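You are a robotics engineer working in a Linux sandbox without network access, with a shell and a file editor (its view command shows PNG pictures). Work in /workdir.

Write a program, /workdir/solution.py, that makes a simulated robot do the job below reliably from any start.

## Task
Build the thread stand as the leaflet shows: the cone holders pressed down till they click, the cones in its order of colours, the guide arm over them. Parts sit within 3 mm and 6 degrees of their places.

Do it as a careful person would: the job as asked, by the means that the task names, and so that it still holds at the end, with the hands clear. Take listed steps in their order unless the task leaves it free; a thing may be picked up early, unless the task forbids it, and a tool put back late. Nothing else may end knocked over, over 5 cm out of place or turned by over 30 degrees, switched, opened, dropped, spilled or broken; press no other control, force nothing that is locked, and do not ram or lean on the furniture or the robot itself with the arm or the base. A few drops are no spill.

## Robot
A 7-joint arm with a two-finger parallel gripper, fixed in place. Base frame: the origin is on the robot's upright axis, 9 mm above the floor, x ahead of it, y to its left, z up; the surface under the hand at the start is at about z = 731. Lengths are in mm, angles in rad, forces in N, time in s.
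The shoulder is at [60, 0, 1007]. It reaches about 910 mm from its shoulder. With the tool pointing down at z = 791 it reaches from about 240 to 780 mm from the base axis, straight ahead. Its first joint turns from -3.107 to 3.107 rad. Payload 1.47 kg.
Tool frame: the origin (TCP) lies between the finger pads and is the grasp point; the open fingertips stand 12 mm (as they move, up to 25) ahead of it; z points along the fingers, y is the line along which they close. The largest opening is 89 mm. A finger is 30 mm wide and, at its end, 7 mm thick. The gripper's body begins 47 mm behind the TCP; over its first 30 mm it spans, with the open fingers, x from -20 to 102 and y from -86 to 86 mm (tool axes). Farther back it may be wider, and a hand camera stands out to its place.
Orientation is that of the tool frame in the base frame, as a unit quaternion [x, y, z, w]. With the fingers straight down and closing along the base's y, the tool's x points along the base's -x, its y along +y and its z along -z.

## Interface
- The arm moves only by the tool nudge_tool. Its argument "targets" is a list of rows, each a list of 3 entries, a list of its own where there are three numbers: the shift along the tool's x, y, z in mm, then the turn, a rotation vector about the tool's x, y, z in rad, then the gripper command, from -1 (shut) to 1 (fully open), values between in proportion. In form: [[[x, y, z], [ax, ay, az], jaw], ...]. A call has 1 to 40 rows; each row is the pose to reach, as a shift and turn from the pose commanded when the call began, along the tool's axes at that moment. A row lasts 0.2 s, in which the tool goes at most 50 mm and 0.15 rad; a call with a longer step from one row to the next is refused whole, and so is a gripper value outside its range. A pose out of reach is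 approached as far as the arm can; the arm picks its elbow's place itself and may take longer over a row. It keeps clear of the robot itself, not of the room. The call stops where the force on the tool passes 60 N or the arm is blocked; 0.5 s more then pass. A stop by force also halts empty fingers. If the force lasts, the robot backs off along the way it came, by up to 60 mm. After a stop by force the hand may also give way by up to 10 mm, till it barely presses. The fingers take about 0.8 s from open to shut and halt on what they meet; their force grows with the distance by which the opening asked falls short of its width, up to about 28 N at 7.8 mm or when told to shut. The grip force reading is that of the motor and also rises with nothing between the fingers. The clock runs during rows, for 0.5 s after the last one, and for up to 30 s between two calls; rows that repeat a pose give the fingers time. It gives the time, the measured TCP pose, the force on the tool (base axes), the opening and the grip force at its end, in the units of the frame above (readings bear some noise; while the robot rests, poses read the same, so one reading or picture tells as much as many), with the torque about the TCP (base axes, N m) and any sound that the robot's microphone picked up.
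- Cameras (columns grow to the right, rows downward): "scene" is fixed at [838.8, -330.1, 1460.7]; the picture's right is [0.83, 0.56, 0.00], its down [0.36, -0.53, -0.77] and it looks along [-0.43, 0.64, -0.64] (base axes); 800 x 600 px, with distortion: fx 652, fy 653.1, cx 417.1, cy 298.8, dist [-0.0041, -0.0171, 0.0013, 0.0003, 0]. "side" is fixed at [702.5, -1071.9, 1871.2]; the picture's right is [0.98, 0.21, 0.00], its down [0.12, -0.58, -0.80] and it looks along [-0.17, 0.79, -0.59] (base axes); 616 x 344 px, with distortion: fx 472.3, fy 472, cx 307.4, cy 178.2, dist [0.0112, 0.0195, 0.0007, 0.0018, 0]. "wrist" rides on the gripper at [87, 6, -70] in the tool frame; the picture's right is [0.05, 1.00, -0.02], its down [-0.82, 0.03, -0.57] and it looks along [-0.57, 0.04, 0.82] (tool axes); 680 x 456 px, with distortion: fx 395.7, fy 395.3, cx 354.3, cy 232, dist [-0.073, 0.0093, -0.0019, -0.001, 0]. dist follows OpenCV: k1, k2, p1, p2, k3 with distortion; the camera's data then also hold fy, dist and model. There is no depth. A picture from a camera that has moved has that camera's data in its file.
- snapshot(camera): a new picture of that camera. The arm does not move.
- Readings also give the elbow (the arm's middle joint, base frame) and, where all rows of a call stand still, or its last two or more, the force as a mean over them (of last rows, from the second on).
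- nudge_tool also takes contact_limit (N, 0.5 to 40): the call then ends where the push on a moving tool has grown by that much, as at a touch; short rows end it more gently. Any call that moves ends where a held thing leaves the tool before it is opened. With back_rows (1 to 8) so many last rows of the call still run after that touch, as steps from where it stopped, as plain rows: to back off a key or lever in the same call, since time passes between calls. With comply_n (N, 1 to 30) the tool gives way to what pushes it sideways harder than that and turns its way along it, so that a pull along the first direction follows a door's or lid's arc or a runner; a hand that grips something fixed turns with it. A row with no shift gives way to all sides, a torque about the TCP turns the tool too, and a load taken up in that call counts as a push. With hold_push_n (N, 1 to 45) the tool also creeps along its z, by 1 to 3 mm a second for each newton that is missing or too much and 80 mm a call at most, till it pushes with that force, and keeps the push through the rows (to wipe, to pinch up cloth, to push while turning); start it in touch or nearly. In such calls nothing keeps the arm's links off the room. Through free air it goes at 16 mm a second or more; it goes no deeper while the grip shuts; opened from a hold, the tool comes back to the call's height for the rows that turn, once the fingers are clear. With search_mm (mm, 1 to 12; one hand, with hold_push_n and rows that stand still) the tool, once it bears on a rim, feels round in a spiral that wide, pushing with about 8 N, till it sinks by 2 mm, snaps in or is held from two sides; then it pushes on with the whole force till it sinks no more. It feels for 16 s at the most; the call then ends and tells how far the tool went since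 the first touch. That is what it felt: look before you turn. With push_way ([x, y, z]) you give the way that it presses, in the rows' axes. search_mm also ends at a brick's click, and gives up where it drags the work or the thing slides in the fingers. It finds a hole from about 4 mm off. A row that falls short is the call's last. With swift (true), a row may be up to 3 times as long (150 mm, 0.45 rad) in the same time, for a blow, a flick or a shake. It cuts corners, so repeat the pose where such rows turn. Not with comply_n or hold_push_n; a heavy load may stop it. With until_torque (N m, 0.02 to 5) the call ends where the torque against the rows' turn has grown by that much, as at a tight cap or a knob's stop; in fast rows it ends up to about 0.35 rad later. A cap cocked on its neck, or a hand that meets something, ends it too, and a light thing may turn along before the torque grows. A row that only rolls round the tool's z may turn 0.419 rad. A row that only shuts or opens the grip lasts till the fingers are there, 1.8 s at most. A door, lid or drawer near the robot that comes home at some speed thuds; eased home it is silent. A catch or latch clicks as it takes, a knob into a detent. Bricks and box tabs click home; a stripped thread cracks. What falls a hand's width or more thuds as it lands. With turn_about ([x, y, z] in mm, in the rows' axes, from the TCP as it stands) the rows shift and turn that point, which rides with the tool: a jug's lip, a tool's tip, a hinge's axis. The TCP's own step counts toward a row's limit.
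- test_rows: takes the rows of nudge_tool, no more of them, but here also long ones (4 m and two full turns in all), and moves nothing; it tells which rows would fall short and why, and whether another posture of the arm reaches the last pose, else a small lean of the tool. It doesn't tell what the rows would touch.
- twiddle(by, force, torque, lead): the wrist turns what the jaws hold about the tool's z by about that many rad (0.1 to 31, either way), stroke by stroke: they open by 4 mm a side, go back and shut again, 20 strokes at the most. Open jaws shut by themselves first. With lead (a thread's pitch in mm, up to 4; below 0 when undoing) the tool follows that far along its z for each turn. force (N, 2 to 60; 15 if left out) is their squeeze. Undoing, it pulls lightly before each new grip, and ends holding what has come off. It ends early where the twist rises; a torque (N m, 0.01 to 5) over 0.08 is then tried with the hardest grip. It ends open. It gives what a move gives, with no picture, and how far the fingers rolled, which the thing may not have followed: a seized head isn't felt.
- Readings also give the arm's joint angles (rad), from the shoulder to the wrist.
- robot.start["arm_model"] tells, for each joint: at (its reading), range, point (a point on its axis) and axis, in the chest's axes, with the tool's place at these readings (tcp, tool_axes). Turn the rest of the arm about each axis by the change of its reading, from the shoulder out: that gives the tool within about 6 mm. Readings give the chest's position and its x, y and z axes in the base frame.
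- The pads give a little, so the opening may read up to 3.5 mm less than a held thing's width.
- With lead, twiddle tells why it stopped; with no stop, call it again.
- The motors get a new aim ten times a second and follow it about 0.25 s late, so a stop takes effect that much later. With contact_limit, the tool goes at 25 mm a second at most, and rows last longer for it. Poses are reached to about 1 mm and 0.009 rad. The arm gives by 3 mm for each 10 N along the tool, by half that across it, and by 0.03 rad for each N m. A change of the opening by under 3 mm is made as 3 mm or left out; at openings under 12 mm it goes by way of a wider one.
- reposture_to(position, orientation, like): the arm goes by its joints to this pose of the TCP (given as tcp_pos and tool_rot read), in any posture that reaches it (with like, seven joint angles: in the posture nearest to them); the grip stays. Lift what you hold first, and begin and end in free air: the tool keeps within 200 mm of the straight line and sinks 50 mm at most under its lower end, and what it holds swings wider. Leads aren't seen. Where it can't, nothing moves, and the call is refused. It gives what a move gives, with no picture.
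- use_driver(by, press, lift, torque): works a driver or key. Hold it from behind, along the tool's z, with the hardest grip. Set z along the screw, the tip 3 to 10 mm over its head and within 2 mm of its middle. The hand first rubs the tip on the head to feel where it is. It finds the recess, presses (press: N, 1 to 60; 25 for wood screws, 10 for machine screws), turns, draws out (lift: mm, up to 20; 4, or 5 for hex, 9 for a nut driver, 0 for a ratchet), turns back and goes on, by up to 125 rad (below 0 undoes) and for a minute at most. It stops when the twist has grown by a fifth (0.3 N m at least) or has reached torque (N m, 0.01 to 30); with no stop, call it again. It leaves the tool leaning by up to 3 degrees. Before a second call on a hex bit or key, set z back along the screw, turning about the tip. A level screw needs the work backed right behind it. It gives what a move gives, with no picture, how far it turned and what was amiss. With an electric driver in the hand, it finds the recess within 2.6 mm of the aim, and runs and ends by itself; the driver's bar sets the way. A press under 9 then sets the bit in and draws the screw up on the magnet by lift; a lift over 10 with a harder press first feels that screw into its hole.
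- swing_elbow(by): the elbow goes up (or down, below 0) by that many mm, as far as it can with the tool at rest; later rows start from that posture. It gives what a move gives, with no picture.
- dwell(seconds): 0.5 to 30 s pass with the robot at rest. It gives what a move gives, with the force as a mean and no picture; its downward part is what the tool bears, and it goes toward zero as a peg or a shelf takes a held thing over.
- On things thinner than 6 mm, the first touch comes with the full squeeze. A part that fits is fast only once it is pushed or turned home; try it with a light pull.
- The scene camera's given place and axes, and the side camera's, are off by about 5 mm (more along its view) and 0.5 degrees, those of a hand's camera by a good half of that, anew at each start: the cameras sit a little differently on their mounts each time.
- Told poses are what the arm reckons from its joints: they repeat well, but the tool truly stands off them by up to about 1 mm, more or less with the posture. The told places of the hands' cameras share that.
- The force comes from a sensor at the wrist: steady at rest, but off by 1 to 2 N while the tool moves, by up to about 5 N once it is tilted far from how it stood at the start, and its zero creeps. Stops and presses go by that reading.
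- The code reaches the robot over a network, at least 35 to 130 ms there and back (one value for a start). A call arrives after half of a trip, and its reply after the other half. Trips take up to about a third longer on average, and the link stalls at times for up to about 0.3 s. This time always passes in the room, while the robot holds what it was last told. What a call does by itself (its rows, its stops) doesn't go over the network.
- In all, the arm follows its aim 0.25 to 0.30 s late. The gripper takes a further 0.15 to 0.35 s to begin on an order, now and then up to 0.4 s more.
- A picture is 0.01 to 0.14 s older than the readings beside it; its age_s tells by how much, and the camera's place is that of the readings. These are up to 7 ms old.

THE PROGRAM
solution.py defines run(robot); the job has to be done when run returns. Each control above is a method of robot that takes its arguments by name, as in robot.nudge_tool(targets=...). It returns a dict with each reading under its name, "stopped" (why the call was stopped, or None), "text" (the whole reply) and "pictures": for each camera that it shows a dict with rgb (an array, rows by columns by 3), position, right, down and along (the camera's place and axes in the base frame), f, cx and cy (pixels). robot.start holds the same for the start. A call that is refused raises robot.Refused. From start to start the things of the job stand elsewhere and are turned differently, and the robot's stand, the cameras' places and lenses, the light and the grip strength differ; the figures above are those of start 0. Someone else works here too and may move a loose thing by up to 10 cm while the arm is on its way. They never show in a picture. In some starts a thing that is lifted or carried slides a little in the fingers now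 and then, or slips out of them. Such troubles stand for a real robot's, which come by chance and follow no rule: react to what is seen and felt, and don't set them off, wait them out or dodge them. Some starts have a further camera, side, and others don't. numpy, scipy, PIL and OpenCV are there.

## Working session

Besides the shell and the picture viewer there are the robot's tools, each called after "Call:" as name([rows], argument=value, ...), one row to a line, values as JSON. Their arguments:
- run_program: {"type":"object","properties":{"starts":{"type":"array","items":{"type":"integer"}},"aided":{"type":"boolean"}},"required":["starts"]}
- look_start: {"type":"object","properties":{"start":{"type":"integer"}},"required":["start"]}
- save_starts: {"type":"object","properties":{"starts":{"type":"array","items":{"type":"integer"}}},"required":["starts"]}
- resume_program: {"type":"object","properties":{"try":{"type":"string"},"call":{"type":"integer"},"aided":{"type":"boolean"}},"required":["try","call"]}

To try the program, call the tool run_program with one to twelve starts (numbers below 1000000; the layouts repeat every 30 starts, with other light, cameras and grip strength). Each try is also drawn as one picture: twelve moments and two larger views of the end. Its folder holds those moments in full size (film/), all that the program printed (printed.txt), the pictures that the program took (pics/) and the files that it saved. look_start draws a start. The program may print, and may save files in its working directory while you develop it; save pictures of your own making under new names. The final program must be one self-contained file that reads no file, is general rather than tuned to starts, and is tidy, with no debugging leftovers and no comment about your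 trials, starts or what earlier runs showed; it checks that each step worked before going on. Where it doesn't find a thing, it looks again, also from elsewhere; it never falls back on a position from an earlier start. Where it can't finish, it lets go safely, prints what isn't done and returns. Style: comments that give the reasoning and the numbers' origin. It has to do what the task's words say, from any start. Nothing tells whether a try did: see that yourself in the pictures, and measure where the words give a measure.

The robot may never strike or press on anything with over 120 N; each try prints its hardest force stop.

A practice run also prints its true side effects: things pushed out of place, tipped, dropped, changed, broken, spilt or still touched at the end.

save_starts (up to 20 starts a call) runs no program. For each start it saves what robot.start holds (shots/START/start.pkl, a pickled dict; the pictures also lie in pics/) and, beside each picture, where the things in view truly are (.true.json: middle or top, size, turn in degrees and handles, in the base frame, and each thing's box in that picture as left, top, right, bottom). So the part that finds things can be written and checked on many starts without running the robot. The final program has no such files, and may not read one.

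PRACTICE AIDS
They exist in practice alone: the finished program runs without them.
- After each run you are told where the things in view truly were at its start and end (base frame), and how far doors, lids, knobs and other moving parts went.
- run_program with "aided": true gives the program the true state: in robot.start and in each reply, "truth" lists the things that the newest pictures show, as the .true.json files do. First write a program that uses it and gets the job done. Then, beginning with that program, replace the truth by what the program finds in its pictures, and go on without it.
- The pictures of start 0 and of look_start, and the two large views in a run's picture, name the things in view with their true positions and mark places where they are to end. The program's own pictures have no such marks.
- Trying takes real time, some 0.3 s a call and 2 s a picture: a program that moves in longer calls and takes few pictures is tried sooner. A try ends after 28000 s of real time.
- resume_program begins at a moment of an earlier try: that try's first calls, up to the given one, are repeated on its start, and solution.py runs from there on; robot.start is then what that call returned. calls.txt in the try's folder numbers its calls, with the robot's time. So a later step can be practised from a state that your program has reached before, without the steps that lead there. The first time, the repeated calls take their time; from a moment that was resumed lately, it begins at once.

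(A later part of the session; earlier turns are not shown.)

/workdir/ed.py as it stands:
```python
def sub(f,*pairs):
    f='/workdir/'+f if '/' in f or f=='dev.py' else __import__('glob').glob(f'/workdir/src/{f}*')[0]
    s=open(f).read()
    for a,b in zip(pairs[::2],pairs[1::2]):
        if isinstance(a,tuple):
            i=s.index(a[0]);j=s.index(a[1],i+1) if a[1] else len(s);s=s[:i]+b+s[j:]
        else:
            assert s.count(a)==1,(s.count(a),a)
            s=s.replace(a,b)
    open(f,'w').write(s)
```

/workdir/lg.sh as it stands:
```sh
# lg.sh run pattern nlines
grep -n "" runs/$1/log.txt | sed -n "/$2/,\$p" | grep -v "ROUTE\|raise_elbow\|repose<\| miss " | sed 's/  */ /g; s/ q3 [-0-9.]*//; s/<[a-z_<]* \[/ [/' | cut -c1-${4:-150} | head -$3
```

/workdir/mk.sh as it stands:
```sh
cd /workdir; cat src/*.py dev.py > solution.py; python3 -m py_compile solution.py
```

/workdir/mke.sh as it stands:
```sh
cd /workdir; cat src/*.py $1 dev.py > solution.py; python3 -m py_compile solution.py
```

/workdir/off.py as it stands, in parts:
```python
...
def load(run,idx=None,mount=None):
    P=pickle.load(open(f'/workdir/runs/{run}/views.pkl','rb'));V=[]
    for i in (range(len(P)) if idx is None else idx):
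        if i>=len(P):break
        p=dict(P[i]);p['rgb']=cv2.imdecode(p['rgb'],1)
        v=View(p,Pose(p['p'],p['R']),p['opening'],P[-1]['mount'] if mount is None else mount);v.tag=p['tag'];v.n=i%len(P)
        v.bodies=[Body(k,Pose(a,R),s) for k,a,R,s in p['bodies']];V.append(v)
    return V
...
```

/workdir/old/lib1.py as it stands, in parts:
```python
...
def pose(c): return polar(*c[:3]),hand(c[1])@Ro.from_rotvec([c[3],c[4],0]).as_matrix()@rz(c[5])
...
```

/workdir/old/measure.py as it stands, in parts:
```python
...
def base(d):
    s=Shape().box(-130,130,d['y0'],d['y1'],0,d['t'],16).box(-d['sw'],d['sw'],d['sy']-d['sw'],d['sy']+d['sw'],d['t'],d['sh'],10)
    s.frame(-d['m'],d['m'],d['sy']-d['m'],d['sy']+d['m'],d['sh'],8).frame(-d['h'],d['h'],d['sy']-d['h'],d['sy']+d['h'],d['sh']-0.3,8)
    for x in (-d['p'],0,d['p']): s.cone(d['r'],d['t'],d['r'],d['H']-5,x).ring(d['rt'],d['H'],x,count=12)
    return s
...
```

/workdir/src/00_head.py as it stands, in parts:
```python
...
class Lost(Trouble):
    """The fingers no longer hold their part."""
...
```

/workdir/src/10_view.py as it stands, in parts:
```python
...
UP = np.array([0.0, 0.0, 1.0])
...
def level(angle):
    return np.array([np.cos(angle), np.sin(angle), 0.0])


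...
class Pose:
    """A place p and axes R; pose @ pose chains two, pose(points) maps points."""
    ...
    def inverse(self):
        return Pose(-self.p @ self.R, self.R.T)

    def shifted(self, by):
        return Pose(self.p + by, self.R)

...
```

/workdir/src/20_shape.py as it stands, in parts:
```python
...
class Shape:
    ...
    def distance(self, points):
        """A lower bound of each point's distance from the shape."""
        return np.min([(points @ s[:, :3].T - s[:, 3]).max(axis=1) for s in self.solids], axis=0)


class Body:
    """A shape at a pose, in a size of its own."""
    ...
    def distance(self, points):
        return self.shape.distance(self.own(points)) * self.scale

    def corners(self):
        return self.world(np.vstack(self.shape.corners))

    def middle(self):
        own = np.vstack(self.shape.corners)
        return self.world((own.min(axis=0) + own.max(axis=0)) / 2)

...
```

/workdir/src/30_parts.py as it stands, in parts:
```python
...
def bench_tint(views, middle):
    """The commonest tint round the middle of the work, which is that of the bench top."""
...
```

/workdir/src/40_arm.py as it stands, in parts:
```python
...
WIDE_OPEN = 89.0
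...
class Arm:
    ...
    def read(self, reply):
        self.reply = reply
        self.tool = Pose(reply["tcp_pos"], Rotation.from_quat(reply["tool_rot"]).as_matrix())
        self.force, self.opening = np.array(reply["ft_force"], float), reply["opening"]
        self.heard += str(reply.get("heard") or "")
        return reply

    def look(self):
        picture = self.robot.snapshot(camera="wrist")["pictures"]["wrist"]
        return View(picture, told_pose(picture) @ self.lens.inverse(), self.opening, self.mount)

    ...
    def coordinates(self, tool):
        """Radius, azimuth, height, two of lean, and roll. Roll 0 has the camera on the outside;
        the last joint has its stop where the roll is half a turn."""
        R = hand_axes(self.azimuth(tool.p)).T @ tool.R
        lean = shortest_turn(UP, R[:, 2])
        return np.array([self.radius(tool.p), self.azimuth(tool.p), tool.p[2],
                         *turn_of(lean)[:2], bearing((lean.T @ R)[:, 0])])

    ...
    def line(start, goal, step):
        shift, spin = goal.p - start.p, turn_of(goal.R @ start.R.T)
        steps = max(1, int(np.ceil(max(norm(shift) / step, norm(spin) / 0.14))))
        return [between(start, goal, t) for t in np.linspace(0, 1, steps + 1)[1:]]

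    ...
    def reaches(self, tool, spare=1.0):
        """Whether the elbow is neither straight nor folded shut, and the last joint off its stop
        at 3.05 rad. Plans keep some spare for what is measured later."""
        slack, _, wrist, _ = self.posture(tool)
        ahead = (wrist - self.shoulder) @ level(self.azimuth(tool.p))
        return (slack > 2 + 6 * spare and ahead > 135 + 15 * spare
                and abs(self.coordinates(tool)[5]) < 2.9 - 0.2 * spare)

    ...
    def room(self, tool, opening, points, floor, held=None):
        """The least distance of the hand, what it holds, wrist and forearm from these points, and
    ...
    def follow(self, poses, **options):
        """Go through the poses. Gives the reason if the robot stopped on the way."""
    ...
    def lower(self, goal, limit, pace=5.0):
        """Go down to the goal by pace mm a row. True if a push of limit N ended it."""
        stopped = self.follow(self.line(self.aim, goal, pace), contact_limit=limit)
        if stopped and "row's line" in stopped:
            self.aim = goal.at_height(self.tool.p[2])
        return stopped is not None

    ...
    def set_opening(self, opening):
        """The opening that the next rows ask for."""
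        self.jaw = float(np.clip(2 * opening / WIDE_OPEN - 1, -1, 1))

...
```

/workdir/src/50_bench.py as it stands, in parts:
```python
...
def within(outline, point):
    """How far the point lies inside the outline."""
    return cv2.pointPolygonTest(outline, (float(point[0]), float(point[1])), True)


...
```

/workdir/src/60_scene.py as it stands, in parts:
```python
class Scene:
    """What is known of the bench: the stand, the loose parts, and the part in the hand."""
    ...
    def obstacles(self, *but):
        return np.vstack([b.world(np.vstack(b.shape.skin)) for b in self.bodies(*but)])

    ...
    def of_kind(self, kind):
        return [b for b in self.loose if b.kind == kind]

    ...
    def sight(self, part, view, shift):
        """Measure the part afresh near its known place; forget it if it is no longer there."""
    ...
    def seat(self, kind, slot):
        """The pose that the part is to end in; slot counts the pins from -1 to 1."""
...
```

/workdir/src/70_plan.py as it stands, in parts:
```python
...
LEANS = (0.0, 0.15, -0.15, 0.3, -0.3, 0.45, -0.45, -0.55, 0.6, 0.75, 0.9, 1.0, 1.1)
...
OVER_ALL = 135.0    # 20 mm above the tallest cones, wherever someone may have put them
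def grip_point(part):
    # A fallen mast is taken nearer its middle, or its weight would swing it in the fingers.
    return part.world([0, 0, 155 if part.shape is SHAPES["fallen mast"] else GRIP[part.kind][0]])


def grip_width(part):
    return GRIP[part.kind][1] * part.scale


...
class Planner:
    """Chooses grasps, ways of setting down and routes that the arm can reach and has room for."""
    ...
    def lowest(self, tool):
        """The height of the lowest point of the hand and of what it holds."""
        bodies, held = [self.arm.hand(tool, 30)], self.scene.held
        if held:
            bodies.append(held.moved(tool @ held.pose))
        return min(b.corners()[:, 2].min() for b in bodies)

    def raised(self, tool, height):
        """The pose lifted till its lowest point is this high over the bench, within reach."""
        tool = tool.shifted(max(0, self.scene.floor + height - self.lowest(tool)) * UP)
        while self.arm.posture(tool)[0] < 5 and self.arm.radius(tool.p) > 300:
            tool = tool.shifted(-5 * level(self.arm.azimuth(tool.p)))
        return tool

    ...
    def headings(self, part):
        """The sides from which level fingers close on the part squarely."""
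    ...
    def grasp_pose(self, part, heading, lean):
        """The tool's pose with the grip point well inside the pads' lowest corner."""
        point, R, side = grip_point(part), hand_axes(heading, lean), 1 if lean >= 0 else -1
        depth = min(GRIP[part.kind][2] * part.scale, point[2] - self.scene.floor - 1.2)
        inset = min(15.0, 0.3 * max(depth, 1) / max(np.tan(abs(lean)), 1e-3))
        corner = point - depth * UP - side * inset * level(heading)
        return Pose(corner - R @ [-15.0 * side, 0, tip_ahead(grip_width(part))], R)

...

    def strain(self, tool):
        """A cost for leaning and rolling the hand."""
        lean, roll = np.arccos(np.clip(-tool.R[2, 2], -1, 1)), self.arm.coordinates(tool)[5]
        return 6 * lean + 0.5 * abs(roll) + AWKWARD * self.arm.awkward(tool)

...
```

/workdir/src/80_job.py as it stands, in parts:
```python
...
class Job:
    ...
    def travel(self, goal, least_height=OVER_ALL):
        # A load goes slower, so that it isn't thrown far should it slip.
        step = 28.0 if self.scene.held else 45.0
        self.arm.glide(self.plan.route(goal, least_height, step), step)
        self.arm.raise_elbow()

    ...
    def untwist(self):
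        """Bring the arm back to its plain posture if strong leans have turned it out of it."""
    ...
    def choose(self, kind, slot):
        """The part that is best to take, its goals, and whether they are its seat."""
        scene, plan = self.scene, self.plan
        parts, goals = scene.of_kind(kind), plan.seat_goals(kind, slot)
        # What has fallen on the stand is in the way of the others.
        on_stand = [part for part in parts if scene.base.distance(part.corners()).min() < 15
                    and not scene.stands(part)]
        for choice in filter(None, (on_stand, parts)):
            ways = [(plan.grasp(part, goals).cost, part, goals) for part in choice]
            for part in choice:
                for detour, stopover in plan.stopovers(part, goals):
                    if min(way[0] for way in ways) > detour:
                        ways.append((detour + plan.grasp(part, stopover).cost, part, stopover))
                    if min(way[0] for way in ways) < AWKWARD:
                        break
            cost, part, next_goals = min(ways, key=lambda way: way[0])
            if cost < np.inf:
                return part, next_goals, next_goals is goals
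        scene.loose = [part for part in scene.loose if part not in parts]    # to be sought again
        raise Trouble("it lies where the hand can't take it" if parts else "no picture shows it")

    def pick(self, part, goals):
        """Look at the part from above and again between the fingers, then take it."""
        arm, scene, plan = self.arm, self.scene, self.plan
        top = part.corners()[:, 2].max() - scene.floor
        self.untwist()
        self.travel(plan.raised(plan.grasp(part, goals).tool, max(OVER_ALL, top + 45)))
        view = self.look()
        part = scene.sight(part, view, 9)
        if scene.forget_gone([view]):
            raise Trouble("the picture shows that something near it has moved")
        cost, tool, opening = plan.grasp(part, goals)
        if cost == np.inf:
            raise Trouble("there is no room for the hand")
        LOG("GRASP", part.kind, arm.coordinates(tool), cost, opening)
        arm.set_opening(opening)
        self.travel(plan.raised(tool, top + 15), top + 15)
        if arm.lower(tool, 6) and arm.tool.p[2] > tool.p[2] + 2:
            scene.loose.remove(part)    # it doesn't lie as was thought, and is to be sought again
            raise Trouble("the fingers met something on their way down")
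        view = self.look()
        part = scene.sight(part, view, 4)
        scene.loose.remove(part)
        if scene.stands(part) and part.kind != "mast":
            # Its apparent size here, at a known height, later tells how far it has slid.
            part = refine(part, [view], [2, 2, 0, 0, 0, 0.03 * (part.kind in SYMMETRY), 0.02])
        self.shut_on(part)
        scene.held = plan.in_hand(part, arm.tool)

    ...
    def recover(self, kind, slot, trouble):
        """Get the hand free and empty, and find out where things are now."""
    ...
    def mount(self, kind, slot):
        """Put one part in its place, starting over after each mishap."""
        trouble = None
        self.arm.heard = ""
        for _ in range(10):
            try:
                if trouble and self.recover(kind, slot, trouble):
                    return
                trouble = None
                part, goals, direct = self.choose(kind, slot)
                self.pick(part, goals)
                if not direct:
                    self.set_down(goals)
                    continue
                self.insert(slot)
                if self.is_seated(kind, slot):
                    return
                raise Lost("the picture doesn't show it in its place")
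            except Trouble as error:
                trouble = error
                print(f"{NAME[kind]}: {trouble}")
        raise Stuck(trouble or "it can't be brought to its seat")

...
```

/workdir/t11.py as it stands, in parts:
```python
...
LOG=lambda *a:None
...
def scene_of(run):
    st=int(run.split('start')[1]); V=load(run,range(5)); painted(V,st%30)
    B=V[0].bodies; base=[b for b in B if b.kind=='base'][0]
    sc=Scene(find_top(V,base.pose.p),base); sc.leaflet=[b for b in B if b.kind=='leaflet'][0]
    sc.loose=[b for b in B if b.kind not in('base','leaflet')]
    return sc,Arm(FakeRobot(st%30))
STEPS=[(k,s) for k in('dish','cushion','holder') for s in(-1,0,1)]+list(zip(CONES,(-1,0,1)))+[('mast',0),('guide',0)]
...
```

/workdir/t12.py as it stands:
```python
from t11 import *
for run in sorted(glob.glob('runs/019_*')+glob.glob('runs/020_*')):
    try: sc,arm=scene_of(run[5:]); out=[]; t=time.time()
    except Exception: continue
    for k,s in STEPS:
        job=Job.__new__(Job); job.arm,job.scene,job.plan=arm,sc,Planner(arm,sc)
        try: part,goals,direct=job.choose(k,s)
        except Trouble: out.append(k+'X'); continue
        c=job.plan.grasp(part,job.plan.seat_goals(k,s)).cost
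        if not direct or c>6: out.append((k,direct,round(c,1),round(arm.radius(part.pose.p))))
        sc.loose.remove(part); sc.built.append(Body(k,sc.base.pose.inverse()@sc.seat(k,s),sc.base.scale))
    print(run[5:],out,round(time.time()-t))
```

```bash
cd /workdir && cat > e_tmp.py <<'E'
from ed import sub
sub('70', '''    def strain(self, tool):''', '''    def rake(self, part):
        """(tool, opening, shift) for drawing a hemmed-in part into the open, with the fingertips
        astride its top; None if there is no room even for that."""
        arm, scene, points = self.arm, self.scene, self.scene.obstacles(part)
        heights, opening = part.corners()[:, 2], 0.65 * grip_width(part)
        beside, shifts = points[points[:, 2] > heights.min() + 3], []
        for shift in (40 * level(a) for a in np.arange(16) * np.pi / 8):
            gaps = [part.distance(beside - t * shift).min() for t in np.linspace(0, 1, 6)]
            if min(gaps) > min(gaps[0], 0) - 1 and within(scene.top, part.middle() + shift) > 40:
                shifts.append((gaps[-1], shift))
        tools = [self.grasp_pose(part, heading, lean).shifted(part.middle() - grip_point(part))
                 for lean in LEANS[:7] for heading in self.headings(part)]
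        for _, shift in sorted(shifts, key=lambda pair: -pair[0]):
            for tool in sorted(tools, key=self.strain):
                # On a round part the tips come to rest an eighth of its width below its top.
                tool = tool.shifted((heights.max() - grip_width(part) / 8 - self.lowest(tool)) * UP)
                if all(arm.reaches(t) and arm.room(t, opening, beside, scene.floor) > 3
                       for t in (tool, tool.shifted(shift / 2), tool.shifted(shift))):
                    return tool, opening, shift
        return None

    def strain(self, tool):''')
sub('80', '''        scene.loose = [part for part in scene.loose if part not in parts]    # to be sought again
''', '''        any(map(self.draw_out, parts))
        scene.loose = [part for part in scene.loose if part.kind != kind]    # to be sought again
''', '''    def pick(self, part, goals):''', '''    def draw_out(self, part):
        """Slide a part away from what it lies against. False if the hand can't get at it."""
        arm, way = self.arm, self.plan.rake(part)
        if way:
            self.untwist()
            self.travel(self.plan.raised(way[0].shifted(60 * UP), OVER_ALL))
            way = self.plan.rake(self.scene.sight(part, self.look(), 9))
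        if not way:
            return False
        tool, opening, shift = way
        LOG("RAKE", arm.coordinates(tool), shift)
        arm.set_opening(opening)
        self.travel(tool.shifted(25 * UP), 25)
        arm.lower(tool.shifted(-5 * UP), 3, 1.5)
        arm.follow(arm.line(arm.aim, arm.aim.shifted(shift), 3), contact_limit=8)
        arm.shift(40 * UP)
        arm.set_opening(WIDE_OPEN)
        return True

    def pick(self, part, goals):''')
E
python3 e_tmp.py
cat > mkstate.py <<'E'
# python3 mkstate.py RUN nbuilt  -> state.pkl (scene as at that step, the step's part missing)
from t11 import *
run,n=sys.argv[1],int(sys.argv[2]); sc,arm=scene_of(run)
for k,s in STEPS[:n+1]: sc.loose.remove(sc.of_kind(k)[0])
st=int(run.split('start')[1]); V=load(run,range(5)); S=start(st%30)
c=S['pictures']['scene'];m=c['position']+c['along']*(740-c['position'][2])/c['along'][2]
P=pickle.load(open(f'runs/{run}/views.pkl','rb'))
pl=lambda b:(b.kind,b.pose.p,b.pose.R,b.scale)
for p in S['pictures'].values(): p.pop('rgb')
D=dict(top=sc.top,base=pl(sc.base),leaflet=pl(sc.leaflet),loose=[pl(b) for b in sc.loose],n=n,tint=bench_tint(V,m),mount=P[-1]['mount'],start=S,steps=STEPS)
open('state.py','w').write('import pickle,base64\nSTATE=pickle.loads(base64.b64decode(%r))\n'%__import__('base64').b64encode(pickle.dumps(D)))
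E
cat > e5b.py <<'E'
def run(robot):
    D=STATE
    class R:
        start=D['start']
        def __getattr__(s,k): return getattr(robot,k)
    job=Job(R()); arm=job.arm; arm.read(robot.start); arm.aim=arm.tool; arm.mount[:]=D['mount']; job.tint=D['tint']
    B=lambda t:Body(t[0],Pose(t[1],t[2]),t[3])
    sc=job.scene=Scene(D['top'],B(D['base'])); sc.leaflet=B(D['leaflet']); sc.loose=[B(t) for t in D['loose']]
    job.plan=Planner(arm,sc)
    for k,s in D['steps'][:D['n']]: sc.built.append(Body(k,sc.base.pose.inverse()@sc.seat(k,s),sc.base.scale))
    k,s=D['steps'][D['n']]
    job.recover(k,s,Lost('x')); job.mount(k,s)
E
python3 mkstate.py 023_start2 9 && cat state.py e5b.py > e5.py && sh mke.sh e5.py; grep -n " 630.9 s" runs/023_start2/calls.txt
```

```text
295:295 630.9 s nudge_tool
```

Call:
resume_program(try="023_start2", call=295)

```text
start 2: the program ran to its end; ended at 734 s after 41 calls; force stops 0; side effects: none; picture: runs/024_start2/film.png
truly, at the start (base frame, mm): spool dish middle [246.0, 326.0, 751.0], turned -97.0 degrees; spool cushion middle [79.0, 426.0, 751.0], turned -120.0 degrees; gold topstitch cone middle [789.0, 146.0, 799.0], turned -66.0 degrees; spool dish middle [314.0, 260.0, 751.0], turned -45.0 degrees; spool cushion middle [318.0, 460.0, 751.0], turned 39.0 degrees; rust topstitch cone middle [380.0, 149.0, 799.0], turned -56.0 degrees; spool dish middle [195.0, 431.0, 751.0], turned 6.0 degrees; spool cushion middle [162.0, 537.0, 751.0], turned -156.0 degrees; navy topstitch cone middle [549.0, 369.0, 799.0], turned 9.0 degrees; square mast middle [667.0, 151.0, 875.0], turned 28.0 degrees; thread guide arm middle [340.0, 601.0, 761.0], turned -64.0 degrees; cone holder middle [488.0, 46.0,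 767.0], turned 73.0 degrees; cone holder middle [529.0, 107.0, 767.0], turned -82.0 degrees; cone holder middle [405.0, 87.0, 767.0], turned -49.0 degrees; thread stand base middle [461.0, 283.0, 792.0], turned -65.0 degrees
truly, at the end (base frame, mm): spool dish middle [479.0, 194.0, 765.0], turned 105.0 degrees; spool cushion middle [405.0, 354.0, 768.0], turned 84.0 degrees; gold topstitch cone middle [407.0, 354.0, 826.0], turned -110.0 degrees; spool dish middle [442.0, 274.0, 765.0], turned 159.0 degrees; spool cushion middle [478.0, 194.0, 768.0], turned -18.0 degrees; rust topstitch cone middle [380.0, 149.0, 799.0], turned -56.0 degrees; spool dish middle [406.0, 354.0, 765.0], turned -132.0 degrees; spool cushion middle [442.0, 274.0, 768.0], turned -81.0 degrees; navy topstitch cone middle [549.0, 369.0, 799.0], turned 9.0 degrees; square mast middle [667.0, 151.0, 875.0], turned 28.0 degrees; thread guide arm middle [340.0, 601.0, 761.0], turned -64.0 degrees; cone holder middle [405.0, 354.0, 794.0], turned 2.0 degrees; cone holder middle [478.0, 195.0, 795.0], turned -13.0 degrees; cone holder middle [442.0, 274.0, 794.0], turned -68.0 degrees; thread stand base middle [461.0, 283.0, 792.0], turned -65.0 degrees; thread stand leaflet middle [645.0, 584.0, 879.0], turned -44.0 degrees
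gold cone: it lies where the hand can't take it
```

```bash
cd /workdir && sh lg.sh 024_start2 ANEW 60 140 | grep -v "anew\|VIEW\|share"
```

```text
24:ANEW gold (array([556.82, 507.26, 769.5 ]), 1.6707963267948966)
26: 651.5 glide [549.4 500.5 905.1] F [-0.1 -0.6 -0.2] op 88.8 0.1/-0.0 1120 
28:SIGHT gold [588.96 467.12 775.12] [-0.46 0.63 0.39] yaw -140.718 tilt 1.666 sup 0.745 col 0.892
29:RAKE [709.44 0.8 820.22 0. 0. -1.46] [-28.28 -28.28 0. ]
31: 653.6 glide [556. 507.4 844.8] F [ 0. -0.1 0. ] op 28.8 0.0/-0.0 1102 
32: 658.2 lower [556. 507.7 815. ] F [-0.1 0. -0.3] op 28.8 0.0/-0.1 1095 
33: 661.6 draw_out [527.7 479.7 816.8] F [0.5 1.1 3.2] op 29.1 0.4/-0.0 1160 
35: 663.4 glide [527.5 478.9 854.9] F [ 0. -0.2 -0.4] op 28.8 0.0/-0.0 1171 
36:PRINT gold cone: it lies where the hand can't take it
37: 665.0 grip [527.5 478.9 854.9] F [-0.2 0. -0.3] op 56.8 0.0/-0.0 1171 
38: 666.8 glide [527.7 479.5 905.4] F [ 0.1 -0.4 -0.2] op 56.8 0.0/-0.0 1179 
40: 671.0 glide [ 417.3 481.5 1075.9] F [ 0. -0.8 -1.3] op 88.8 0.1/-0.0 1300 
43: 673.3 glide [ 515.6 365.8 1076.1] F [-0.2 -0.8 -1.7] op 88.8 0.1/-0.0 1302 
46: 675.6 glide [ 565.5 504.1 1075.6] F [ 0.1 -0.6 -0.9] op 88.8 0.0/0.1 1176 
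65:ANEW gold (array([533.87, 484.33, 769.5 ]), 1.6707963267948966)
67: 695.6 glide [522.2 504.9 907.8] F [-0.1 0. -0.3] op 88.8 0.0/-0.1 1129 
69:SIGHT gold [558.18 438.58 774.9 ] [-1.16 -0.18 0.16] yaw -150.883 tilt 1.67 sup 0.77 col 0.874
71:GRASP gold [683.73 0.83 780.9 -0.14 -0.05 -1.25] 4.895 63.1
73: 697.7 glide [521.3 504.8 842.5] F [-0.3 -0.1 -0.6] op 62.7 0.0/-0.1 1128 
74: 700.9 lower [521.3 505.5 780.5] F [-0.3 0.3 -0.3] op 62.7 0.1/-0.1 1109 
76:SIGHT gold [558.81 439.01 774.46] [ 0.64 0.43 -0.45] yaw -150.595 tilt 1.665 sup 0.729 col 0.659
77: 702.9 grip [521.3 505.5 780.8] F [-0.2 0.1 0.1] op 45.1 27.8/-0.1 1108 
78:GRIP 45.1 45.1 27.8
80: 707.9 glide [406.8 353.1 947.9] F [ 0.3 -0.2 -1.4] op 45.1 27.9/-0.0 1298 
82:BASE [ 0.26 -0.45 0. ] 0.019 0.781
84: 713.7 glide [401.4 364.8 933.9] F [-2. 2.2 -1.6] op 45.1 27.3/-0.7 1123 
87:HELD [-74.59 0.2 20.18] [1.12 0.05 0.27] [-0.01 0.82 -0.19] 0.879 0.819
88: 716.8 glide [401.2 366.1 917.5] F [-1.6 1.9 -1.8] op 45.1 27.1/-0.8 1122 
89: 719.4 lower [401.5 366.1 903.2] F [-2. 2. -1.4] op 45.1 27.8/-0.8 1114 
90: 722.0 lower [401.3 366.2 856.8] F [-1.8 2.1 -1.5] op 45.1 27.8/-0.8 1087 
91: 725.1 lower [401.7 366.1 848.7] F [-1.9 1.7 -0.1] op 45.1 28.2/-0.7 1081 stopped in row 13: the force on the tool changed by 
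92:OVER SEAT [ 0.63 0.12 -0.21] 0
93: 726.9 grip [401.7 366.1 848.9] F [-1.6 2.1 -0.6] op 57.1 0.1/-0.7 1083 
94: 729.1 glide [401.5 366.2 954.2] F [-1.7 2.2 -0.9] op 57.7 0.0/-0.8 1140 
```

```bash
cd /workdir && cat > e_tmp.py <<'E'
from ed import sub
sub('80', 'arm.lower(tool.shifted(-5 * UP), 3, 1.5)', 'arm.lower(tool.shifted(-10 * UP), 3, 1.5)', 'for _ in range(10):', 'for _ in range(12):')
E
python3 e_tmp.py; sh mk.sh; python3 t12.py 2>&1 | tail -5
```

```text
020_start27 [] 5
020_start28 [] 6
020_start65 [] 6
020_start79 [] 6
020_start89 [] 6
```

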